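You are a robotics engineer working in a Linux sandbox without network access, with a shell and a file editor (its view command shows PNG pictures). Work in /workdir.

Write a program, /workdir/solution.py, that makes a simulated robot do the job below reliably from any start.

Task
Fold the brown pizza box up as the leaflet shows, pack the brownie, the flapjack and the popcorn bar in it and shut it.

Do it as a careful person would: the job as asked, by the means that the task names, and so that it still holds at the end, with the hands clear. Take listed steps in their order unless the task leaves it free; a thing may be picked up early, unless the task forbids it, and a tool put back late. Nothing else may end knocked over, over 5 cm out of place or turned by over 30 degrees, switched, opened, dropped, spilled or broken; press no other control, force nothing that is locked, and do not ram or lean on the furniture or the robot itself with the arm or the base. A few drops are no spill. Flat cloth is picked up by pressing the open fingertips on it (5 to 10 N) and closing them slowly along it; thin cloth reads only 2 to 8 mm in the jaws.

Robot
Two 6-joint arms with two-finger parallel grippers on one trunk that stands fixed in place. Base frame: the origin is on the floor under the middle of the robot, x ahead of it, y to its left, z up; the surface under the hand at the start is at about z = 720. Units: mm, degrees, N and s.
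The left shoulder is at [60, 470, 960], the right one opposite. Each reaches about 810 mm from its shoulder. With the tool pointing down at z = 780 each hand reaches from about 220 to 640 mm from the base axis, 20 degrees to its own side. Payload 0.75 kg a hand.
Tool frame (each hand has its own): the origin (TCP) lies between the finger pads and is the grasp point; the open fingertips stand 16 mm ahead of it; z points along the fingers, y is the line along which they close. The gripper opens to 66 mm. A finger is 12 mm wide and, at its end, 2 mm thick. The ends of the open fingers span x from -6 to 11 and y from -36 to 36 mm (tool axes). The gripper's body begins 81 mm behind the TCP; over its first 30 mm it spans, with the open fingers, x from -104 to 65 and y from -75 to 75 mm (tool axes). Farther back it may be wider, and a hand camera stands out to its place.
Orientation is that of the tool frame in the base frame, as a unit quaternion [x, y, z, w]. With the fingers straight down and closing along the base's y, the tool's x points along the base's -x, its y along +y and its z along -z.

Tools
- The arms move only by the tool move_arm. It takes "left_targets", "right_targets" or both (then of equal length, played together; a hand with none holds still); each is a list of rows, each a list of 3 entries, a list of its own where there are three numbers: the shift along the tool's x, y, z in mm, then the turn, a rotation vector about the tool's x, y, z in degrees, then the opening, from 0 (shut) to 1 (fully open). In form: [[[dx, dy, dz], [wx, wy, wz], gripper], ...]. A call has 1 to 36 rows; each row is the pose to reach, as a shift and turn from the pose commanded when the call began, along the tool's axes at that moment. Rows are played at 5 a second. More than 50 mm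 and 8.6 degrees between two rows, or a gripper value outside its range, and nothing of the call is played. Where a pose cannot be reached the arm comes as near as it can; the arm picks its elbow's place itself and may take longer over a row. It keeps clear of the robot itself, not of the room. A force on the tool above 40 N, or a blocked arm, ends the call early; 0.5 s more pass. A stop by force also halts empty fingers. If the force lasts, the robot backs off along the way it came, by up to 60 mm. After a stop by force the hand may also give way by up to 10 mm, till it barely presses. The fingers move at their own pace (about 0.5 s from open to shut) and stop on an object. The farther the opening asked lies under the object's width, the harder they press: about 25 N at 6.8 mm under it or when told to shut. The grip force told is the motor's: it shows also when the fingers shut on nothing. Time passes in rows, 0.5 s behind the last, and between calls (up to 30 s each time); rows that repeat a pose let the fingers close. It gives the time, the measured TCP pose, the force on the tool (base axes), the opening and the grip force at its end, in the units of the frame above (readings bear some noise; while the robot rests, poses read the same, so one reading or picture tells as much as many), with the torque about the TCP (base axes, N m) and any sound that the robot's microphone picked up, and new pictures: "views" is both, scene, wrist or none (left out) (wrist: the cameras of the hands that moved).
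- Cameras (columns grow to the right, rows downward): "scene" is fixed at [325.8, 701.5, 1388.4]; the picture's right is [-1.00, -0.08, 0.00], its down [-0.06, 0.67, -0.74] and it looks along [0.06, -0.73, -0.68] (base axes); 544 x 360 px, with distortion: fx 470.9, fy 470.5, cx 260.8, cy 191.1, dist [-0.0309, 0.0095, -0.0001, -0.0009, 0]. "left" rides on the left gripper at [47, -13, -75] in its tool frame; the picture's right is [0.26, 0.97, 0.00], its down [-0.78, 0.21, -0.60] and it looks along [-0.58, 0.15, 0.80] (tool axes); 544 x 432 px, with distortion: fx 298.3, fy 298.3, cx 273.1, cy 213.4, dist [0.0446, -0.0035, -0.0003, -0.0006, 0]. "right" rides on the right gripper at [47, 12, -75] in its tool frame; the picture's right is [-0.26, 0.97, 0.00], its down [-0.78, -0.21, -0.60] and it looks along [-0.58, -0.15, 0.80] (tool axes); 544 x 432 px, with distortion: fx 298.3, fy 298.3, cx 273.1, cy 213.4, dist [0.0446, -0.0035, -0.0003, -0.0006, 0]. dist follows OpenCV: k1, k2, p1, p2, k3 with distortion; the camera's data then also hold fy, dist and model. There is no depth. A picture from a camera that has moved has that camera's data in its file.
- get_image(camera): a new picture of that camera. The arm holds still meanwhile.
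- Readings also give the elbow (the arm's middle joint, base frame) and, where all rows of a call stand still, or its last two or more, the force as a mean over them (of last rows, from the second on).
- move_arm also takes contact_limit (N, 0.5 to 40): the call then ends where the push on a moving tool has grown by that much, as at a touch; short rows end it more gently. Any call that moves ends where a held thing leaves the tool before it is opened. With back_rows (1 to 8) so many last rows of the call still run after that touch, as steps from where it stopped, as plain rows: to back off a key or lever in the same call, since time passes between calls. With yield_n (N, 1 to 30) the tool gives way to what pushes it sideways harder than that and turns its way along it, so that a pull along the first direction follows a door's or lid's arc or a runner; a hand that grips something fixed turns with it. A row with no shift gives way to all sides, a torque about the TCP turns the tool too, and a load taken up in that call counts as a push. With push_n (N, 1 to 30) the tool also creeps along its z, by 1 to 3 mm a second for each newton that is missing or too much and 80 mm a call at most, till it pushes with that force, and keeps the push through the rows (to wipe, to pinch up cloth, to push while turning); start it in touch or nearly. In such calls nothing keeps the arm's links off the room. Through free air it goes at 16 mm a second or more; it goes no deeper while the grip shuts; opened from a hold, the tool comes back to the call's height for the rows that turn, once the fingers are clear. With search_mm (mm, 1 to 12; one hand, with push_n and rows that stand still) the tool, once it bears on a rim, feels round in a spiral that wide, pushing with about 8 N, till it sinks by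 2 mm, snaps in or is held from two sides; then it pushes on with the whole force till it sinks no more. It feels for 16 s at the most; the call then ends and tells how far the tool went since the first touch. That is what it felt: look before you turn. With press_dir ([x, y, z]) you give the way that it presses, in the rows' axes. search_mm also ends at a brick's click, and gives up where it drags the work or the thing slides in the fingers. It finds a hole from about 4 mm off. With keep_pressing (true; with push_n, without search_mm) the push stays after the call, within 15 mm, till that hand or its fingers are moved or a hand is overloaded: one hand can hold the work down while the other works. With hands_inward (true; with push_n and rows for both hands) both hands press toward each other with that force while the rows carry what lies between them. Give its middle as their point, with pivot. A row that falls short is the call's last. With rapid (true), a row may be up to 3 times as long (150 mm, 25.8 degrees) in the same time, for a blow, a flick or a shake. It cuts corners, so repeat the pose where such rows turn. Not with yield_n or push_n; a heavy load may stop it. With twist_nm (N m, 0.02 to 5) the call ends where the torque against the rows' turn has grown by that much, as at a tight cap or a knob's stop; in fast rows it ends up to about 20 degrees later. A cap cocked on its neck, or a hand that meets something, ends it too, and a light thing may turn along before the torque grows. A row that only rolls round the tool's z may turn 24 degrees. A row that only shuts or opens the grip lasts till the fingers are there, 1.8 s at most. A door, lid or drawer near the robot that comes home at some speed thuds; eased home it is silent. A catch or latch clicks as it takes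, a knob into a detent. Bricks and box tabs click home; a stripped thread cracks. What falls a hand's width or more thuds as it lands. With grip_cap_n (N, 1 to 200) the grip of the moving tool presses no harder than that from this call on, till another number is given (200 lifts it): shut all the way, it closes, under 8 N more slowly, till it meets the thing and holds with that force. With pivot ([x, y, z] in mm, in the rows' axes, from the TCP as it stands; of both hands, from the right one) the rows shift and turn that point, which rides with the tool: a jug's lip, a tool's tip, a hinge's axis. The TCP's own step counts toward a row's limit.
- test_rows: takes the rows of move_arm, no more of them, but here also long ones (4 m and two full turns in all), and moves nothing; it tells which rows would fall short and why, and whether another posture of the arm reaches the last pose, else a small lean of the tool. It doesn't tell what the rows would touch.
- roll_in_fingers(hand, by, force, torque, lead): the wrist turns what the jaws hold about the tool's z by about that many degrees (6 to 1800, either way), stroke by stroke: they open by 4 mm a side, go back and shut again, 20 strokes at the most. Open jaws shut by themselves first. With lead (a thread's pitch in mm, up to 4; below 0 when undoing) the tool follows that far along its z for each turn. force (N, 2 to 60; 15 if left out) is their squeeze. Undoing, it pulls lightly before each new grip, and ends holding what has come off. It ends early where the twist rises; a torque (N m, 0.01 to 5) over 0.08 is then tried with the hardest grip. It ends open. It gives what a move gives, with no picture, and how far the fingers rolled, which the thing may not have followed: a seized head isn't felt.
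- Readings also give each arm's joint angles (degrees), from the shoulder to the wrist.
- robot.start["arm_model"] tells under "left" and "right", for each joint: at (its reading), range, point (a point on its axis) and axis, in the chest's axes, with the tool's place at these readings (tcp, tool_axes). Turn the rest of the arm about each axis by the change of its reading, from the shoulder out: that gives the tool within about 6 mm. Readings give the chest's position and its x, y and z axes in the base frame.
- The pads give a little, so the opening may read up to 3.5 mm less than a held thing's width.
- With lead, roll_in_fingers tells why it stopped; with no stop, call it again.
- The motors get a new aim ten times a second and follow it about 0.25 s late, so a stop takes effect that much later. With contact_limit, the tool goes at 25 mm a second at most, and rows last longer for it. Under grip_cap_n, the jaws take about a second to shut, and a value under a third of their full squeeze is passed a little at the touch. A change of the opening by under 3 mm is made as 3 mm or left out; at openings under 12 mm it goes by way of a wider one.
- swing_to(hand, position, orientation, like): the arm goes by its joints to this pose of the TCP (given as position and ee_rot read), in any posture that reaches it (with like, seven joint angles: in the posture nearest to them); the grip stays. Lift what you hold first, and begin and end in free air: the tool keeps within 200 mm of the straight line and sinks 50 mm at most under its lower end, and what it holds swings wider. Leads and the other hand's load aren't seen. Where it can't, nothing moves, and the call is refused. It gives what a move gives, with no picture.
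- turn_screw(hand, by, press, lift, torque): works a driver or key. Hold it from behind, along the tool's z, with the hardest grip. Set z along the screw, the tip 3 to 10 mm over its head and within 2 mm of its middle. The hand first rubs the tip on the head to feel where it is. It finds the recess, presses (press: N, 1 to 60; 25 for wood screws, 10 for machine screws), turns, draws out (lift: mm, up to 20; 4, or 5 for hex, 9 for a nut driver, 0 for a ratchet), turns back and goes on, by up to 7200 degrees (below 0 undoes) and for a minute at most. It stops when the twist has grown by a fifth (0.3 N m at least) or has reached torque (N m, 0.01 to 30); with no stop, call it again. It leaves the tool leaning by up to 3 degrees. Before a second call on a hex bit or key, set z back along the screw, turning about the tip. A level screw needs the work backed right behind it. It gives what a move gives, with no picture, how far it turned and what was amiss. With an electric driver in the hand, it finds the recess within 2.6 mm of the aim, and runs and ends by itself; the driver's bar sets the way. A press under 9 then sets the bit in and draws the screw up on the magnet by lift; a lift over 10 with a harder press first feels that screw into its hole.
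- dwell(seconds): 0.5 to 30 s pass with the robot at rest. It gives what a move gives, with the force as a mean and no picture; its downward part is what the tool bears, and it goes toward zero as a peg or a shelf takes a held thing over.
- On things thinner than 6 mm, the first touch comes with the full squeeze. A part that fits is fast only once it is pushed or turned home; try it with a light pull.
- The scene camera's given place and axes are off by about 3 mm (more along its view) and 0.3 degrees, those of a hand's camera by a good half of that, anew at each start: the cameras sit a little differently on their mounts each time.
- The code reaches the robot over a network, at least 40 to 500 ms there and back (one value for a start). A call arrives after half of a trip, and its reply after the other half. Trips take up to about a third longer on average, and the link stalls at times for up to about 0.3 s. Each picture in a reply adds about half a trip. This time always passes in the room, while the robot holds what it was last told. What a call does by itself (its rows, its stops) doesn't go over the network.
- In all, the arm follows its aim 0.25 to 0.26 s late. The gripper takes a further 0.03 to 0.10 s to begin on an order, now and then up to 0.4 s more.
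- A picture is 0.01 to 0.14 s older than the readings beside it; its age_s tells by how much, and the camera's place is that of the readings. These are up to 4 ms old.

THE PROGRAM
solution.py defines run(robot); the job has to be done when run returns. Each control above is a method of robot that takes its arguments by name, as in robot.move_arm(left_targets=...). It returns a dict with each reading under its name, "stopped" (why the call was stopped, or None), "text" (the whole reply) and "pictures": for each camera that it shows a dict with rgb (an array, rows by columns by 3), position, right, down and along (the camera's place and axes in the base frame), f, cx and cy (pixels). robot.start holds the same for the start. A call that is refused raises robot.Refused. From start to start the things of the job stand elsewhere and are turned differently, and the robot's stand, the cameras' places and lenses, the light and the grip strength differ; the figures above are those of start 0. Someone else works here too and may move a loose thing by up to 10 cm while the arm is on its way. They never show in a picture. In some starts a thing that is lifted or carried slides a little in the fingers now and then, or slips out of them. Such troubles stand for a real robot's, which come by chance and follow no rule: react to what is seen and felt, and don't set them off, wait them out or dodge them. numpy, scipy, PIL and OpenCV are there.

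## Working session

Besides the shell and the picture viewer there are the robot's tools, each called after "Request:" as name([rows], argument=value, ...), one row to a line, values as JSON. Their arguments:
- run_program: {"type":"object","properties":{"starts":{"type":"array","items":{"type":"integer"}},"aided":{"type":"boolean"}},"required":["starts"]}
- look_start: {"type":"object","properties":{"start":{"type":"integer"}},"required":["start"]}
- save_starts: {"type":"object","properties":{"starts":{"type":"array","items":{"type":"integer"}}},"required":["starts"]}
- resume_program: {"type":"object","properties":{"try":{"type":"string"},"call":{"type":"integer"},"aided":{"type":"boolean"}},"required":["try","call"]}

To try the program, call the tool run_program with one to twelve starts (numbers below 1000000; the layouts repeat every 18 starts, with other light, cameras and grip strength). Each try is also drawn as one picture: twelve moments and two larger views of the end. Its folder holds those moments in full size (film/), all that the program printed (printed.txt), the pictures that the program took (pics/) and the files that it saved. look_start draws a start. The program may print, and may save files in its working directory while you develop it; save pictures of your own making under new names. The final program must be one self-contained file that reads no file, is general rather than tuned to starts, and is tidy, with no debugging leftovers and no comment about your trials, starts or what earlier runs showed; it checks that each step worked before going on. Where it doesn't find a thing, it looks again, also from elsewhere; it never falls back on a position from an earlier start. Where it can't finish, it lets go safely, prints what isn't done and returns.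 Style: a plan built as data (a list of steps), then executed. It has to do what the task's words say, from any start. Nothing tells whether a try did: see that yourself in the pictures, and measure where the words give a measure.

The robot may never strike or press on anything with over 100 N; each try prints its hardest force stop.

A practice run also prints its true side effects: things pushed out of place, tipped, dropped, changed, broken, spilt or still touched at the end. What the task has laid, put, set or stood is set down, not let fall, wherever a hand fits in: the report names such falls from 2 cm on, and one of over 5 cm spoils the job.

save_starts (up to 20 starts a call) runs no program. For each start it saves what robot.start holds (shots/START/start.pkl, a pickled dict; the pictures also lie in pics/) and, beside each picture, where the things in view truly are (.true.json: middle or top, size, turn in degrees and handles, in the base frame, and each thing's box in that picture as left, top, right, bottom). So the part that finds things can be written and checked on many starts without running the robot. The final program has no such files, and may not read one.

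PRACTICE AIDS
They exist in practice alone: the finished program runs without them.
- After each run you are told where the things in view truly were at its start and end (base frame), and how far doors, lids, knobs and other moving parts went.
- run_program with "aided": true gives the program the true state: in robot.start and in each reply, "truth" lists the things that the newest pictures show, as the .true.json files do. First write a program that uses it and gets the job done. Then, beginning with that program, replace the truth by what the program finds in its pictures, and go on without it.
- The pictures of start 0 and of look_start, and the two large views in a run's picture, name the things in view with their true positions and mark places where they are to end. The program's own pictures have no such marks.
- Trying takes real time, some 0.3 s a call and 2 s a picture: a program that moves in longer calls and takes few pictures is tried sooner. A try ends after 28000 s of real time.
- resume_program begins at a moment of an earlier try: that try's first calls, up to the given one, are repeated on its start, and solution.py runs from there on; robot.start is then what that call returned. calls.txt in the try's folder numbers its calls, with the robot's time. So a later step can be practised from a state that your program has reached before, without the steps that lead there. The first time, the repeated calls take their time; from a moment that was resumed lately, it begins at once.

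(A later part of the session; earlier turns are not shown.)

```bash
cd /workdir; ls; wc -l src/* dev/*; for k in 0 9 5 12; do echo "== $k"; cat runs/021_start$k/out.txt; done
```

```text
dev
pics
runs
shots
solution.py
src
start0
tmp
   117 src/p1_kin.py
   139 src/p2_box.py
   124 src/p3_view.py
   214 src/p4_track.py
    18 src/p4b_things.py
   149 src/p5_rig.py
   116 src/p6_plan.py
   381 src/p7_fold.py
   145 src/p9_job.py
    58 dev/aided.py
    16 dev/e1.py
    35 dev/e2.py
    25 dev/e3.py
    31 dev/e4.py
    27 dev/e5.py
    22 dev/e6.py
    30 dev/e7.py
    24 dev/e8.py
    61 dev/flat0.py
    45 dev/hook.py
    26 dev/kin0.py
    25 dev/lib0.py
    60 dev/lib1.py
    43 dev/loc.py
     9 dev/mk.py
    21 dev/oracle.py
   118 dev/sim.py
     4 dev/tail.py
    29 dev/x0.py
  2112 total
== 0
STEP 0 at call 16 t37
16-26 Crease [ 369. -119.  194.]   
26-35 Crease [ 369. -120.  194.] FS=5  
35-44 Crease [ 366. -120.  194.] FS=19  
STEP 1 at call 44 t90
44-57 Side [ 364. -123.  192.] FS=74  
STEP 2 at call 57 t125
57-65 Drag [399. -74. 186.]  [395. -70. 182.] 
57-65 Crease [399. -74. 186.]   
65-74 Crease [402. -72. 186.]   
74-83 Crease [405. -70. 186.]   
83-92 Crease [406. -69. 186.]   
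92-101 Crease [407. -69. 186.]   
101-110 Crease [407. -68. 186.]   
110-119 Crease [407. -69. 186.]   
119-128 Crease [410. -65. 186.]   
128-137 Crease [410. -66. 186.]   
137-146 Crease [411. -65. 186.]   
146-155 Crease [412. -64. 186.]   
155-164 Crease [412. -64. 186.]   
164-173 Crease [412. -64. 186.]   
173-182 Crease [412. -64. 186.] NS=11  
FAILED 2
== 9
STEP 0 at call 16 t38
16-26 Crease [ 382. -152.  170.]   
26-35 Crease [ 380. -153.  169.]   
35-44 Crease [ 381. -153.  169.]   
44-53 Crease [ 381. -152.  168.]   
53-62 Crease [ 381. -152.  168.]   
62-71 Crease [ 382. -151.  168.]   
71-80 Crease [ 382. -149.  168.]   
80-89 Crease [ 380. -148.  167.]   
89-98 Crease [ 378. -150.  167.]   
98-107 Crease [ 378. -150.  167.]   
107-116 Crease [ 379. -149.  167.]   
116-125 Crease [ 375. -152.  166.]   
125-134 Crease [ 372. -153.  166.]   
134-143 Crease [ 371. -154.  165.]   
FAILED 0
== 5
STEP 0 at call 16 t35
16-26 Crease [ 294. -181.  200.]   
26-35 Crease [ 297. -176.  199.]   
35-44 Crease [ 298. -174.  199.]   
44-53 Crease [ 298. -173.  199.]   
53-62 Crease [ 298. -172.  199.]   
62-71 Crease [ 299. -171.  199.]   
71-80 Crease [ 298. -170.  198.]   
80-89 Crease [ 297. -170.  198.] FS=7  
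89-98 Crease [ 297. -169.  198.]   
98-107 Crease [ 288. -173.  198.] FS=14  
STEP 1 at call 107 t211
107-121 Side [ 268. -182.  188.] FS=41  
121-134 Side [ 268. -182.  188.] FS=74 FBE=-3  
STEP 2 at call 134 t284
134-143 Drag [ 377. -162.  179.]  [ 395. -170.  166.] 
134-143 Crease [ 377. -162.  179.]   
143-150 Drag [ 397. -173.  176.]  [ 395. -170.  166.] 
143-150 Crease [ 397. -173.  176.]   
150-159 Crease [ 400. -171.  176.]   
159-168 Crease [ 402. -170.  176.]   
168-177 Crease [ 404. -170.  175.]   
177-186 Crease [ 405. -169.  175.]   
186-195 Crease [ 407. -168.  175.]   
195-204 Crease [ 408. -168.  175.]   
204-213 Crease [ 409. -168.  174.] NS=5  
213-222 Crease [ 412. -167.  174.] NS=22  
STEP 3 at call 222 t478
222-236 Side [ 415. -165.  173.] NS=78 NBE=-4 NFE=-4  
STEP 4 at call 236 t518
236-250 Ear [ 416. -166.  173.] FS=63 FBE=92  
STEP 5 at call 250 t556
250-258 Drag [ 380. -170.  175.]  [ 375. -170.  174.] 
250-258 Ear [ 380. -170.  175.]   
258-273 Ear [ 381. -171.  176.] NBE=1  
273-286 Ear [ 389. -166.  178.]   
286-299 Ear [ 394. -163.  180.]   
299-313 Ear [ 396. -163.  181.]   
313-327 Ear [ 397. -162.  181.]   
FAILED 5
== 12
STEP 0 at call 16 t37
16-24 Drag [356. -78. 197.]  [355. -70. 182.] 
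16-24 Crease [356. -78. 197.]   
24-34 Crease [357. -77. 197.]   
34-43 Crease [360. -75. 198.]   
43-52 Crease [363. -74. 198.]   
52-59 Drag [358. -75. 197.]  [355. -70. 182.] 
52-59 Crease [358. -75. 197.]   
59-69 Crease [359. -74. 197.] FS=2  
69-78 Crease [358. -75. 197.]   
78-87 Crease [357. -75. 196.] FS=15  
STEP 1 at call 87 t182
87-101 Side [358. -73. 196.] FS=78 FFE=-8 FBE=-8  
STEP 2 at call 101 t215
101-109 Drag [392. -47. 191.]  [395. -45. 182.] 
101-109 Crease [392. -47. 191.]   
109-118 Crease [394. -44. 191.]   
118-127 Crease [395. -43. 191.]   
127-136 Crease [397. -40. 191.]   
136-145 Crease [399. -38. 191.]   
145-154 Crease [399. -37. 191.]   
154-163 Crease [400. -37. 191.]   
163-172 Crease [400. -35. 192.]   
172-181 Crease [403. -33. 192.]   
181-190 Crease [405. -31. 192.]   
190-199 Crease [407. -28. 192.]   
199-208 Crease [406. -29. 192.]   
208-217 Crease [409. -26. 192.]   
217-226 Crease [410. -25. 192.] NS=20  
STEP 3 at call 226 t452
226-239 Side [413. -27. 193.] NS=78 NFE=-8 NBE=-8  
STEP 4 at call 239 t478
239-256 Ear [413. -29. 192.] FBE=2  
256-269 Ear [414. -31. 192.] FS=65 FBE=91  
STEP 5 at call 269 t552
269-283 Ear [417. -30. 193.] FS=68 NBE=1  
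283-296 Ear [419. -32. 194.]   
296-309 Ear [422. -31. 195.]   
309-322 Ear [424. -31. 196.]   
322-335 Ear [429. -29. 196.]   
335-348 Ear [430. -29. 196.]   
FAILED 5
```

```bash
cd /workdir; cat src/p7_fold.py
```

```text
# -------------------------------------------------------------- manoeuvres

def rest_angle(bent):
    """The angle that a crease springs back to."""
    return max(0.6 * (bent - 14), 0)


def bend_for(rest):
    return 14 + rest / 0.6


Way = namedtuple("Way", "ease hand how hold")
OWN_SIDE = {"left": -90, "right": 90}


def between(keys, step):
    """Rows of angles that lead from key to key, by at most this step."""
    keys = np.array(keys, float)
    return np.vstack([keys[0]] + [np.linspace(a, b, int(np.ceil(abs(b - a).max() / step)) + 1)[1:]
                                  for a, b in zip(keys, keys[1:])])


def other_hand(hand):
    return HANDS[hand == "left"]


class Manoeuvre:
    """A piece of work for one hand, which can be done in several ways.

    choices() lists the ways, best first; poses() gives the poses of one of them, beginning with the
    one from which the hand looks.
    """
    tries = 6

    def holds(self, hand):
        """The places where this other hand may pin the box down meanwhile, if it has to."""
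        return []


class Hold(Manoeuvre):
    """Shut fingers pin the bottom to the table."""

    def __init__(self, hand, manoeuvre):
        self.hand, self.places = hand, manoeuvre.holds(hand)

    def choices(self, box):
        away = OWN_SIDE[self.hand]
        for place, lean, off, closing in product(self.places, (20, 34), (0, 35, -35), (90, -90, 0, 180)):
            yield self.hand, (vec(*place), hand_rot(away + off + closing, lean, away + off))

    def poses(self, box, place, rot):
        down = Pose.at(box, place, rot, 0)
        return [down.but((95 - place[2]) * Z, opening=FULL_OPEN), down.but(17 * Z), down, down.but(push=-18 * Z)]


class Look(Manoeuvre):
    """Aims a hand's camera at a point, about along a bearing, with the fingertips at a given height."""

    def __init__(self, hand, target, height, toward):
        self.hand, self.target, self.height, self.toward = hand, target, height, toward

    def choices(self, box):
        home = bearing(SHOULDER[self.hand] - self.target)
        for lean, off in product((0, 20, 35), (0, 30, -30, 60, -60, 100, -100)):
            yield self.hand, (hand_rot(self.toward + off + 90, lean, home),)

    def poses(self, box, rot):
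        sight = rot @ (-0.5, 0, 1)
        return [Pose(self.target + sight * self.height / sight[2] - rot @ TIP, rot, FULL_OPEN)]


class Drag(Manoeuvre):
    """Both open fingertips press on the bottom and slide the box over the table."""
    PRESS = 13.0

    def __init__(self, place):
        self.place = place

    def choices(self, box):
        for lean, hand, v, off, closing in product((0, 22), HANDS[::-1], (0, 40, -40), (0, 35, -35), (90, -90)):
            yield hand, (v, hand_rot(OWN_SIDE[hand] + off + closing, lean, OWN_SIDE[hand] + off))

    def stages(self, box):
        """The box turns only while it slides, so a short way is lengthened by rubbing to and fro."""
        shift, angle = np.linalg.norm(self.place[:2] - box.state[:2]), abs(self.place[2] - box.yaw)
        places = np.linspace(box.state[:3], self.place, int(max(shift / 25, angle / 3)) + 2)
        if shift < 4 * angle:
            places[1:-1, :2] += 8 * np.outer((-1) ** np.arange(len(places) - 2), box.axes[:2, 1])
        return [Box(np.r_[place, box.state[3:]]) for place in places]

    def poses(self, box, v, rot):
        return ([Pose.at(box, vec(0, v, 90), rot, FULL_OPEN)]
                + [Pose.at(stage, vec(0, v, CARD), rot, FULL_OPEN) for stage in self.stages(box)])

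    def perform(self, job, hand, how):
        _, *way = self.poses(job.box, *how)
        job.rig.move({hand: [way[0].but(12 * Z)]}, pace=15, free=True)
        job.rig.move({hand: [way[0], way[0].but(push=-self.PRESS * Z)]}, pace=6, hold=1)
        job.rig.move({hand: [b.but(push=self.PRESS * (0.4 * unit(b.pos - a.pos) - Z)) for a, b in zip(way, way[1:])]},
                     pace=10)
        job.rig.tracker.expect(self.stages(job.box)[-1], [0])
        job.finish(hand, [way[-1].but(push=-self.PRESS * Z), way[-1], raised(hand, way[-1], 150)], {})


class Crease(Manoeuvre):
    """One fingertip pins the card behind a crease. The hand rolls about it and closes, so that the
    other finger takes the panel's edge up and over. Each stroke leaves the panel standing higher."""
    tries = 14
    TILT, ROLL, PRESS = 1.8, 35.0, 20.0

    def __init__(self, hinges, wanted):
        self.hinges, self.wanted = hinges, wanted
        panels = [PANELS[INDEX[name]] for name in hinges]
        self.out = -panels[0].outward[-1]
        reach = panels[-1].corners @ self.out
        self.width = reach.max() - np.mean([panel.corners[0] @ self.out for panel in panels])
        self.middle = panels[-1].corners[reach > reach.max() - 1].mean(0) - self.width * self.out + CARD / 2 * Z

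    def angle(self, box):
        return sum(box[name] for name in self.hinges)

    def done(self, job):
        return self.angle(job.box) >= self.wanted

    def stroke(self, start):
        """How far behind the crease the pin stands, and the panel's angle, the roll and the opening in turn."""
        start = start if start > 4 else 0
        behind = FULL_OPEN - 3.5 - self.width * (cos(start) + 0.03 * sin(start))
        behind, roll, stages = min(behind, self.width + 10), -self.TILT, []
        end = 120 if start < 52 else 171 if start < 80 else 179
        for angle in start + np.r_[0, 1.3, 2.6, 5, 9, np.linspace(15, end - start, int(end - start) // 6)]:
            along, outward = vec(cos(angle), sin(angle)), vec(sin(angle), -cos(angle))
            root = vec(behind, -CARD / 2) + CARD / 2 * outward
            edge = root + self.width * along
            if not stages or angle < 84 + max(roll for _, roll, _ in stages):
                if not stages:
                    depth = edge @ (-sin(roll), cos(roll))
                elif angle - roll > 55 and depth > 10:
                    depth -= 0.55 * (angle - stages[-1][0])
                roll = np.clip(bearing(edge) - np.degrees(np.arcsin(depth / np.linalg.norm(edge))), roll, self.ROLL)
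                opening, depth = edge @ (cos(roll), sin(roll)), edge @ (-sin(roll), cos(roll))
                stages.append((angle, roll, opening - 0.1 * depth))
                if roll == self.ROLL and angle - roll < 48:
                    break
            else:
                tip = edge - depth * along
                stages.append((angle, bearing(tip), np.linalg.norm(tip)))
        return behind, stages

    def choices(self, box):
        for along, hand, flip in product((0, 20, -20, 40, -40), HANDS[::-1], (1, -1)):
            if len(self.hinges) == 1 or abs(along) <= 20:
                yield hand, (along, flip)

    def pose(self, box, how, behind, roll, opening):
        along, flip = how
        sideways = np.cross(Z, self.out)
        rot = turn(sideways, -roll) @ np.column_stack([flip * sideways, flip * self.out, -Z])
        pin = self.middle + along * sideways - behind * self.out
        return Pose.at(box, pin + opening / 2 * flip * rot[:, 1], rot, opening)

    def poses(self, box, *how):
        behind, stages = self.stroke(self.angle(box))
        down = self.pose(box, how, behind, -self.TILT, FULL_OPEN)
        return ([down.but(Z * (35 + self.width * sin(min(self.angle(box), 90)))), down]
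                + [self.pose(box, how, behind, roll, opening) for _, roll, opening in stages[3:]])

    def perform(self, job, hand, how):
        box, rig, start = job.box, job.rig, self.angle(job.box)
        behind, stages = self.stroke(start)
        down = self.pose(box, how, behind, -self.TILT, FULL_OPEN)

        def pressed(angle, roll, opening, squeeze):
            push = -self.PRESS * Z - np.interp(angle, (25, 60, 140, 170), (0, 4, 5, 0)) * self.out
            return self.pose(box, how, behind, roll, opening).but(0, max(opening - squeeze, 0), box.axes @ push)

        rig.move({hand: [down.but(12 * Z)]}, pace=15, free=True)
        rig.move({hand: [down, down.but(push=-self.PRESS * Z)]}, pace=6, hold=1)
        rig.move({hand: [pressed(*stage, 12 if start < 45 else 4) for stage in stages[:1] * 3 + stages[:3]]}, grip_cap_n=6)
        squeeze = np.clip(stages[2][2] - rig.measured(hand).opening + 3, 1, 9) if start < 45 else 4
        rig.move({hand: [pressed(*stage, squeeze) for stage in stages[3:]]}, pace=6, hold=20 * (start > 75), grip_cap_n=11)
        rest, width = rest_angle(stages[-1][0]), rig.measured(hand).opening
        behind -= (stages[-1][2] - width) / 2
        back = [(roll, opening + 4) for angle, roll, opening in stages[::-1] if angle > 121] or [(stages[-1][1], width)]
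        back = [self.pose(box, how, behind, *stage) for stage in back + [(back[-1][0], FULL_OPEN)]]
        share = 1 / len(self.hinges)
        job.finish(hand, [pose.but(push=-8 * Z) for pose in back] + [back[-1].but(45 * Z), down.but(110 * Z)],
                   {name: ((start - 6) * share, (max(start, rest) + 14) * share) for name in self.hinges})


class Sweep(Manoeuvre):
    """A finger takes a panel round its crease, well past the angle that it is to keep."""

    def __init__(self, name, wanted):
        self.name, self.wanted = name, wanted
        self.signs = np.sign(PANELS[INDEX[name]].corners[0, :2])

    def done(self, job):
        return job.box[self.name] >= self.wanted

    def perform(self, job, hand, how):
        start = job.box[self.name]
        above, *way = self.poses(job.box, *how)
        job.rig.move({hand: [above.but(opening=way[0].opening)] * 2 + way[:1]}, pace=15, free=True)
        job.rig.move({hand: way}, pace=8, hold=25 if start > 65 else 5)
        back = [pose.but(push=(0, 0, 0)) for pose in way[:-9:-1]]
        up = raised(hand, back[-1], 90)
        job.finish(hand, back + [up, raised(hand, up.but(opening=FULL_OPEN), 130)], {self.name: (start - 6, 105)})


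class Side(Sweep):
    """The outer finger of the open hand lifts a side by its raised edge and pulls it over."""

    def holds(self, hand):
        return [(-u * self.signs[0], v * sin(OWN_SIDE[hand]), CARD) for u, v in ((20, 25), (40, 45), (20, 65))]

    def choices(self, box):
        for tilt, hand, lean, v, closing in product((10, 0), HANDS[::-1], (10, 25), (25, 50, 0), (180, 0)):
            rot = turn(Y, tilt * self.signs[0]) @ hand_rot(closing, lean, OWN_SIDE[hand])
            yield hand, (v * sin(OWN_SIDE[hand]), rot)

    def poses(self, box, v, rot):
        out, start, poses = self.signs[0] * X, box[self.name], []
        finger = FULL_OPEN / 2 * rot[:, 1] * np.sign(rot[:, 1] @ out)
        for angle in np.linspace(start, 144, 15):
            along, inward = cos(angle) * out + sin(angle) * Z, cos(angle) * Z - sin(angle) * out
            edge = SIDE_U * out + vec(0, v, CARD / 2) + WALL * along - CARD / 2 * inward
            depth = np.interp(angle, (50, 90), (np.clip(WALL * sin(start) - 3 - 0.1 * (angle - start), 5, 15), 15))
            tip = edge - depth * (cos(max(angle, 76)) * out + sin(max(angle, 76)) * Z)
            push = np.interp(angle - start, (0, 15, 90), (0, 4, 7)) * inward - 2 * (angle < 50) * along
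            poses.append(Pose.at(box, tip - finger, rot, FULL_OPEN, push - np.interp(angle, (125, 144), (0, 12)) * Z))
        before = poses[0].but(14 * box.axes @ out, push=(0, 0, 0))
        return [before.but(55 * Z), before] + poses


class Ear(Sweep):
    """Shut fingers sweep an ear round until it nearly touches its side."""

    def holds(self, hand):
        return [(*self.signs * place, CARD) for place in ((-20, -30), (-40, -50), (20, -50), (-40, 0))]

    def choices(self, box):
        hand = "left" if self.signs[1] < 0 else "right"
        for lean, off, closing in product((8, 20, 30), (0, 40, -40), (90, -90, 0, 180)):
            yield hand, (hand_rot(OWN_SIDE[hand] + off + closing, lean, OWN_SIDE[hand] + off),)

    def poses(self, box, rot):
        section = (block((-11, 13), (-12, 12), [-6]) - TIP) @ rot.T
        poses = []
        side = PANELS[INDEX[self.name]].parent
        for angle in np.linspace(box[self.name] - 16, bend_for(self.wanted + 7), 14):
            stage = box.folded({self.name: angle, side: box[side] - np.interp(angle, (100, 160), (0, 9))})
            rim, face = (stage.on_panel(self.name, *self.signs * (134, EAR_V + 30), above) for above in (0, 1))
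            inward = face - rim
            tip = rim + 22 * rot[:, 2]
            tip -= inward * (max((section @ inward).max(), 4) + (tip - rim) @ inward + CARD / 2)
            poses.append(Pose.at(box, tip, rot, 0, inward * 1.5 * bool(poses)))
        return [poses[0].but(60 * Z, opening=FULL_OPEN)] + poses


class Lock(Manoeuvre):
    """One finger lifts the front and pushes the inner wall over and down, the other backs the front
    wall; a squeeze of the double wall then sends the tabs home."""
    HINGES = ("front", "top", "inner")

    def holds(self, hand):
        return [(u, 45, CARD) for u in (0, 35, -35)]

    def done(self, job):
        return sum(job.box[name] for name in self.HINGES) > 250

    def choices(self, box):
        for pitch, u, flip in product((0, 12, 24), (0, 20, -20), (90, -90)):
            yield "left", (u, flip, pitch)

    def poses(self, box, u, flip, pitch):
        start = [box[name] for name in self.HINGES]
        keys = np.maximum([start, (12, 14, 18), (60, 30, 30), (94, 44, 44), (90, 90, 90)], start)
        poses, first_depth = [], np.clip(box.on_panel("inner", u, -192.7)[2] - 5, 4, 15)
        for angles in between(keys, 7):
            stage, slope = box.folded(dict(zip(self.HINGES, angles))), angles.sum()
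            lean = np.interp(slope, (205, 265), (28, 0))
            rot = turn(X, lean) @ hand_rot(flip, pitch)
            face = max(slope, 115 - lean)
            depth = np.interp(slope, (90, 180, 270), (first_depth, max(first_depth, 11), 16))
            tip = stage.on_panel("inner", u, -192.7, -CARD / 2) - depth * vec(0, -cos(face), sin(face))
            backing = (tip[1] + WALL_V + CARD / 2) / cos(lean)
            opening = backing + np.interp(slope, (180, 230), (6, 3)) if slope > 175 else 52 * (slope > 125)
            tip -= (opening / 2 + 2 * (slope < 170)) * vec(0, cos(lean), sin(lean))
            push = np.interp(slope, (50, 150, 210, 270), (3, 3, 6, 0)) * vec(0, sin(np.clip(slope, 80, 160)), cos(slope))
            poses.append(Pose.at(box, tip, rot, opening, push))
        before = poses[0].but(-12 * box.axes[:, 1], push=(0, 0, 0))
        return [before.but(60 * Z, opening=FULL_OPEN), before] + poses

    def perform(self, job, hand, how):
        rig = job.rig
        above, before, *way = self.poses(job.box, *how)
        rig.move({hand: [above.but(opening=before.opening)] * 3 + [before]}, pace=15, free=True, grip_cap_n=200)
        rig.move({hand: way}, pace=6)
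        squeeze = way[-1].but(opening=0, push=(0, 0, 0))
        rig.move({hand: [squeeze]}, hold=5)
        loose = squeeze.but(opening=30)
        job.finish(hand, [loose] * 3 + [raised(hand, loose, 100), raised(hand, loose.but(opening=FULL_OPEN), 130)],
                   {name: (10, 95) for name in self.HINGES})


class Lid(Manoeuvre):
    """The outer finger of the open hand takes the lid's far edge along the arc of its two creases."""

    def __init__(self, wanted, arc):
        self.wanted, self.arc = wanted, arc

    def holds(self, hand):
        return [(u, v, CARD) for v, u in product((-20, -35), (0, 35))] if self.wanted < 90 else []

    def done(self, job):
        return job.box["back"] + job.box["lid"] >= self.wanted

    def choices(self, box):
        for tilt, pitch, u, flip in product((10, 20), (0, 15), (0, 25), (90, -90)):
            yield "right", (u, turn(X, -tilt) @ hand_rot(flip, pitch))

    def poses(self, box, u, rot):
        start = vec(box["back"], box["lid"])
        depth = min(box.on_panel("lid", u, FLAP_V)[2] - 5, 22)
        keys = np.maximum(self.arc if depth > 6 else [(0, 48)], np.minimum(start + 14 * (depth > 6), (80, 88)))
        finger, poses = FULL_OPEN / 2 * rot[:, 1] * np.sign(rot[1, 1]), []
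        for back, lid in between([start, *keys], 4):
            slope = back + lid
            overlap = np.interp(slope, (45, 70), (3, 0)) if depth > 6 else 4
            edge = box.folded({"back": back, "lid": lid}).on_panel("lid", u, FLAP_V + CARD / 2 - overlap, -CARD / 2)
            tip = edge - depth * turn(X, max(slope, 75) if depth > 6 else slope + 90)[:, 1]
            push = turn(X, slope) @ (0, -overlap, np.interp(slope, (172, 180), (1, 9)))
            poses.append(Pose.at(box, tip - finger, rot, FULL_OPEN, push))
        before = poses[0].but(14 * box.axes @ turn(X, max(start.sum() - 90, 0))[:, 1], push=(0, 0, 0))
        return [before.but(55 * Z), before] + poses

    def perform(self, job, hand, how):
        _, before, *way = self.poses(job.box, *how)
        job.rig.move({hand: [before]}, pace=15, free=True)
        job.rig.move({hand: way}, pace=9, hold=5)
        back = [pose.but(push=(0, 0, 0)) for pose in way[:-min(len(way), 13):-2]]
        job.finish(hand, back + [back[-1].but(50 * Z)], {"back": (0, 92), "lid": (0, 95)})


class Pack(Manoeuvre):
    """Takes a bar gently by its long sides and sets it down across the box."""
    GRIP, OPEN, TIP_HEIGHT = 4.0, 58.0, 10.0

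    def __init__(self, name, v):
        self.name, self.v, self.bar = name, v, None

    def done(self, job):
        self.bar = job.bars[self.name]
        return bool(np.all(abs(job.box.to_box(self.bar.corners) - (0, 3, 15)) < (76, 78, 20)))

    def choices(self, box):
        for roll, pitch, hand, take, put in product((0, 10, 18), (0, 15, -15, 25, -25), HANDS, (0, 180), (0, 180)):
            if roll == 0 or self.v > 0:
                yield hand, (hand_rot(90, pitch), turn(Z, take), turn(X, roll) @ turn(Z, put))

    def poses(self, box, rot, take, put):
        grasp = Pose.at(self.bar, self.TIP_HEIGHT * Z, take @ rot, self.OPEN)
        foot = vec(0, self.v, CARD + BAR[1] / 2 * abs(put[2, 1]))
        down = Pose.at(box, foot + self.TIP_HEIGHT * put[:, 2], put @ rot, 0)
        return [grasp.but(75 * Z, opening=FULL_OPEN), grasp, down.but(80 * Z), down]

    def perform(self, job, hand, how):
        rig = job.rig
        _, grasp, over, down = self.poses(job.box, *how)
        rig.move({hand: [grasp.but(25 * Z)]}, pace=15, free=True)
        rig.move({hand: [grasp]}, pace=8)
        rig.move({hand: [grasp.but(opening=0)]}, hold=5, grip_cap_n=self.GRIP)
        up = grasp.but(85 * Z, opening=0)
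        rig.move({hand: [up] + rig.arms[hand].swing(up, over)}, pace=20, free=True)
        rig.move({hand: [down.but(25 * Z)]}, pace=15, free=True)
        rig.move({hand: [down, down.but(push=-1.5 * Z)]}, pace=6)
        loose = down.but(opening=BAR[1] + 6)
        job.finish(hand, [loose] * 4 + [loose.but(-60 * loose.rot[:, 2]), over.but(40 * Z, opening=FULL_OPEN)], {})
```

```bash
cd /workdir; cat src/p9_job.py src/p5_rig.py
```

```text
# ------------------------------------------------------------------ the job

BEST_PLACE = vec(375, -50, 182)


class Job:
    """Carries out manoeuvres: chooses how, brings the box and the hands into place, and looks."""

    def __init__(self, robot):
        self.rig, self.room, self.bars = Rig(robot), None, {}

    @property
    def box(self):
        return self.rig.tracker.box

    def work_points(self, box):
        return np.vstack([box_points(box)] + [fill(bar.top, 12) for bar in self.bars.values()])

    def choose(self, manoeuvre, box, enough=1.0, least=0.5, other=()):
        """The first way with enough ease, else the easiest."""
        card, best = self.work_points(box), None
        for hand, how in manoeuvre.choices(box):
            poses, hold = manoeuvre.poses(box, *how), None
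            ease = self.room.ease(self.rig.arms[hand], poses, card, other, least)
            holding = Hold(other_hand(hand), manoeuvre)
            if ease > least and holding.places:
                swept = np.vstack([arm_points(hand, pose) for pose in some(poses)])
                hold = self.choose(holding, box, enough, least, swept)
                ease = min(ease, hold.ease) if hold else least
            if ease > least:
                best, least = Way(ease, hand, how, hold), ease
                if ease >= enough:
                    break
        return best

    def make_room(self, manoeuvre):
        """Slides the box to the nearest good place at which the manoeuvre can be done."""
        box = self.box
        places = BEST_PLACE + np.array(list(product(range(-100, 126, 20), range(-220, 101, 25), range(-24, 25, 8))))
        weights = (1.3, 1, 3)
        costs = (np.linalg.norm((places - BEST_PLACE) * weights, axis=1)
                 + 0.2 * np.linalg.norm((places - box.state[:3]) * weights, axis=1))
        gap = min(self.room.gap(box) - 4, 10)
        for ease in (1.3, 0.8):
            for place in places[np.argsort(costs)]:
                drag, there = Drag(place), Box(np.r_[place, box.state[3:]])
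                if (self.room.gap(there) > 18 and self.choose(manoeuvre, there, ease, ease)
                        and all(self.room.gap(stage) > gap for stage in drag.stages(box)) and self.choose(drag, box)):
                    return self.attempt(drag)
        raise Trouble("there is no room for it")

    def travel(self, hand, goal):
        """Takes a hand through free air, parking the other if that is in the way."""
        other = self.rig.arms[other_hand(hand)]
        fixed = np.vstack([self.room.points, self.work_points(self.box)])
        points = np.vstack([fixed, arm_points(other.hand, other.pose)])
        clear = clearance(hand, goal, arm_points(other.hand, other.pose)) > 12
        way = route(self.rig.arms[hand], goal, points) if clear else None
        if way is None:
            aside = route(other, parked(other.hand), np.vstack([fixed, arm_points(hand, self.rig.arms[hand].pose)]))
            way = route(self.rig.arms[hand], goal, np.vstack([fixed, arm_points(other.hand, parked(other.hand))]))
            if not (aside and way):
                raise Trouble(f"the {hand} hand finds no free way")
            self.rig.move({other.hand: aside}, free=True)
        self.rig.move({hand: way}, free=True, grip_cap_n=200)

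    def visit(self, hand, target, height, toward):
        way = self.choose(Look(hand, target, height, toward), self.box)
        if way:
            self.travel(hand, Look(hand, target, height, toward).poses(self.box, *way.how)[0])
        return bool(way)

    def attempt(self, manoeuvre):
        way = self.choose(manoeuvre, self.box)
        if way is None:
            return self.make_room(manoeuvre)
        other, hold = other_hand(way.hand), Hold(other_hand(way.hand), manoeuvre)
        poses = manoeuvre.poses(self.box, *way.how)
        if way.hold:
            self.travel(other, hold.poses(self.box, *way.hold.how)[0])
        elif min(clearance(way.hand, pose, arm_points(other, self.rig.arms[other].pose)) for pose in poses) < 40:
            self.travel(other, parked(other))
        self.travel(way.hand, poses[0])
        self.look(HANDS if way.hold else [way.hand], {}, slid=3)
        if np.linalg.norm(manoeuvre.poses(self.box, *way.how)[1].pos - poses[1].pos) > 10:
            return None
        if way.hold:
            _, *down = hold.poses(self.box, *way.hold.how)
            self.rig.move({other: down[:1]}, pace=15, free=True)
            self.rig.move({other: down[1:]}, pace=6)
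        return manoeuvre.perform(self, way.hand, way.how)

    def finish(self, hand, way, ranges):
        """Withdraws both hands and sees where the box is and where, within these ranges, its hinges are."""
        self.rig.move({hand: way}, pace=14, free=True)
        other = self.rig.arms[other_hand(hand)]
        cameras = [hand]
        if other.pose.push.any():
            up = raised(other.hand, other.pose, 105)
            self.rig.move({other.hand: [other.pose.but(push=(0, 0, 0)), up, up.but(opening=FULL_OPEN)]},
                          pace=20, hold=1, free=True)
            cameras.append(other.hand)
        self.look(cameras, ranges, slid=20)

    def let_go(self):
        """Stops pressing, frees what the jaws hold and lifts both hands clear."""
        for hand, arm in sorted(self.rig.arms.items(), key=lambda item: item[1].pose.push.any()):
            width = self.rig.measured(hand).opening
            loose = arm.pose.but(opening=min(width + 10 * (width > 1), FULL_OPEN), push=(0, 0, 0))
            up = raised(hand, loose, 130)
            self.rig.move({hand: [loose] * 3 + [up, up.but(opening=FULL_OPEN)]}, pace=12, grip_cap_n=200)
            self.rig.settle(hand)

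    def carry_out(self, manoeuvre):
        for _ in range(manoeuvre.tries):
            if manoeuvre.done(self):
                return True
            try:
                self.attempt(manoeuvre)
            except Trouble:
                self.let_go()
                self.look(HANDS, {}, slid=30)
        return manoeuvre.done(self)


PLAN = [
    ("lift the far side's edge", Crease(["far side"], 12)),
    ("fold the far side up", Side("far side", 74)),
    ("lift the near side's edge", Crease(["near side"], 12)),
    ("fold the near side up", Side("near side", 74)),
    ("fold the far back ear in", Ear("far back ear", 86)),
    ("fold the near back ear in", Ear("near back ear", 86)),
    ("fold the far front ear in", Ear("far front ear", 78)),
    ("fold the near front ear in", Ear("near front ear", 78)),
    ("lift the front's edge", Crease(["top", "inner"], 12)),
    ("fold the front up, over and down", Lock()),
    ("fold the near wing in", Crease(["near wing"], 89)),
    ("fold the far wing in", Crease(["far wing"], 89)),
    ("fold the flap in", Crease(["flap"], 89)),
    ("fold the back wall up", Lid(40, [(14, 14), (72, 42)])),
    ("pack the brownie", Pack("brownie", 56)),
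    ("pack the flapjack", Pack("flapjack", 7)),
    ("pack the popcorn bar", Pack("popcorn bar", -41)),
    ("shut the lid", Lid(174, [(14, 14), (77, 62), (80, 88), (90, 90)])),
]
# ---------------------------------------------------------- moving the arms

JOINT_FRICTION = np.radians([0.22, 0.65, 0.45, 0.15, 0.15, 0.35])
JOINT_STIFFNESS = vec(85, 360, 290, 85, 50, 10.4) * 1000
FRICTION_TORQUE = vec(0.6, 2.0, 2.8, 0, 0, 0) * 1000
MOST_ROWS, MOST_READ_FORCE = 36, 30.0


class Trouble(Exception):
    """A move or a step did not go as planned."""


class Pose:
    """A true pose of a tool, the opening of its jaws and the force that it is to exert."""

    def __init__(self, pos, rot, opening, push=(0, 0, 0)):
        self.pos, self.rot, self.opening, self.push = pos, rot, opening, np.asarray(push, float)

    @staticmethod
    def at(box, tip, rot, opening, push=(0, 0, 0)):
        """The pose with the point between the fingertips at `tip`; all is given in the box frame."""
        return Pose(box.to_base(tip - rot @ TIP), box.axes @ rot, opening, box.axes @ push)

    def but(self, shift=(0, 0, 0), opening=None, push=None):
        return Pose(self.pos + shift, self.rot, self.opening if opening is None else opening,
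                    self.push if push is None else push)

    def toward(self, other, share):
        return Pose(self.pos + share * (other.pos - self.pos), self.rot @ spin(share * rotvec(self.rot.T @ other.rot)),
                    self.opening + share * (other.opening - self.opening), self.push + share * (other.push - self.push))

    def rows_to(self, other, pace):
        angle = np.degrees(np.linalg.norm(rotvec(self.rot.T @ other.rot)))
        return int(max(np.linalg.norm(other.pos - self.pos) / pace, angle / min(2 + pace / 4, 6.5),
                       np.linalg.norm(other.push - self.push) / 5)) + 1


class Arm:
    """Turns true poses into commands, allowing for reading errors, friction and the joints' softness."""

    def __init__(self, hand, tracker, reply):
        self.hand, self.tracker, self.most_force = hand, tracker, MOST_READ_FORCE
        self.droop = np.radians([0, 1.0, 0, 0, 0.2, 0])
        self.restart(reply, FULL_OPEN)

    def measured(self, reply):
        true = self.tracker.true_joints(self.hand, read_joints(reply, self.hand))
        return Pose(*forward(self.hand, true), reply[self.hand + "_grip_width"])

    def restart(self, reply, opening):
        self.joints, self.sense = read_joints(reply, self.hand), np.zeros(6)
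        self.command = forward(self.hand, self.joints)
        self.pose = self.measured(reply).but(opening=opening)

    def stopped(self, reply):
        self.most_force = max(self.most_force - 2, 22)
        self.restart(reply, self.pose.opening)

    def readings_for(self, pose):
        return inverse(self.hand, pose.pos, pose.rot) - self.tracker.true_joints(self.hand, 0)

    def reaches(self, pose):
        return within_limits(self.readings_for(pose))

    def leeway(self, poses):
        """Degrees to the nearest limit of a joint along these poses."""
        q = inverse(self.hand, np.array([pose.pos for pose in poses]), np.array([pose.rot for pose in poses]))
        q = np.unwrap(q - self.tracker.true_joints(self.hand, 0), axis=0)
        return np.degrees(min((q - JOINT_LOW).min(), (JOINT_HIGH - q).min()))

    def swing(self, start, goal):
        """The way to the goal along which all joints turn evenly."""
        a, b = (inverse(self.hand, pose.pos, pose.rot) for pose in (start, goal))
        shares = np.linspace(0, 1, int(np.degrees(abs(b - a).max()) / 12) + 2)[1:]
        return [Pose(*forward(self.hand, a + share * (b - a)), goal.opening) for share in shares]

    def rows(self, poses):
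        start, axes = self.command
        rows = []
        for self.pose in poses:
            joints = self.readings_for(self.pose)
            self.sense = np.clip(self.sense + (joints - self.joints) / np.radians(0.15), -1, 1)
            self.joints = joints
            levers, push = jacobian(self.hand, joints, TIP)[:3].T, self.pose.push
            drag = np.linalg.pinv(levers) @ (self.sense * FRICTION_TORQUE)
            while np.linalg.norm(push + drag) > self.most_force and np.linalg.norm(push) > 10:
                push = 0.95 * push
            give = levers @ push / JOINT_STIFFNESS
            pos, rot = self.command = forward(self.hand, joints - self.droop + self.sense * JOINT_FRICTION + give)
            rows.append([((pos - start) @ axes).tolist(), np.degrees(rotvec(axes.T @ rot)).tolist(),
                         float(np.clip(self.pose.opening / FULL_OPEN, 0, 1))])
        return rows

    def learn(self, reply):
        """Called at rest in free air: what the joints still lack is asked for from now on."""
        self.droop += 0.8 * (read_joints(reply, self.hand) - self.joints)


class Rig:
    """Both arms and the cameras."""

    def __init__(self, robot):
        self.robot, self.reply = robot, robot.start
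        self.tracker = Tracker({hand: measure_mount(View(hand, robot.start)) for hand in HANDS})
        self.arms = {hand: Arm(hand, self.tracker, robot.start) for hand in HANDS}

    def measured(self, hand):
        return self.arms[hand].measured(self.reply)

    def move(self, paths, pace=30.0, hold=0, free=False, **options):
        """Plays a list of poses for each hand; the k-th poses of both are reached together."""
        poses = {hand: [self.arms[hand].pose] for hand in paths}
        for k in range(max(map(len, paths.values()))):
            legs = {hand: (poses[hand][-1], path[min(k, len(path) - 1)]) for hand, path in paths.items()}
            count = max(a.rows_to(b, pace) for a, b in legs.values())
            for hand, (a, b) in legs.items():
                poses[hand] += [a.toward(b, (i + 1) / count) for i in range(count)]
        poses = {hand: path[1:] + path[-1:] * hold for hand, path in poses.items()}
        for hand, path in poses.items():
            if not all(map(self.arms[hand].reaches, path)):
                raise Trouble(f"the {hand} arm does not reach")
        total = max(map(len, poses.values()))
        for first in range(0, total, MOST_ROWS):
            targets = {hand + "_targets": self.arms[hand].rows(path[first:first + MOST_ROWS])
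                       for hand, path in poses.items()}
            quiet = {"views": "none"} if first + MOST_ROWS < total else {}
            self.reply = self.robot.move_arm(**targets, **{**options, **quiet})
            if self.reply["stopped"] or "short" in self.reply["text"]:
                for hand in paths:
                    self.arms[hand].stopped(self.reply)
                raise Trouble(f"a move was cut short ({self.reply['stopped']})")
        if free:
            for hand in paths:
                if not self.arms[hand].pose.push.any():
                    self.arms[hand].learn(self.reply)

    def settle(self, hand):
        """Rows count from the last command, so this gives the arm one that is known exactly."""
        pos, rot = self.arms[hand].command
        self.reply = self.robot.swing_to(hand=hand, position=pos.tolist(),
                                         orientation=Rotation.from_matrix(rot).as_quat().tolist())

    def views(self, *cameras):
        """These cameras' pictures, from the last reply if it has them."""
        replies = [self.reply if name in self.reply.get("pictures", {}) else self.robot.get_image(camera=name)
                   for name in cameras]
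        return [self.tracker.prepare(View(name, {**self.reply, **reply})) for name, reply in zip(cameras, replies)]
```

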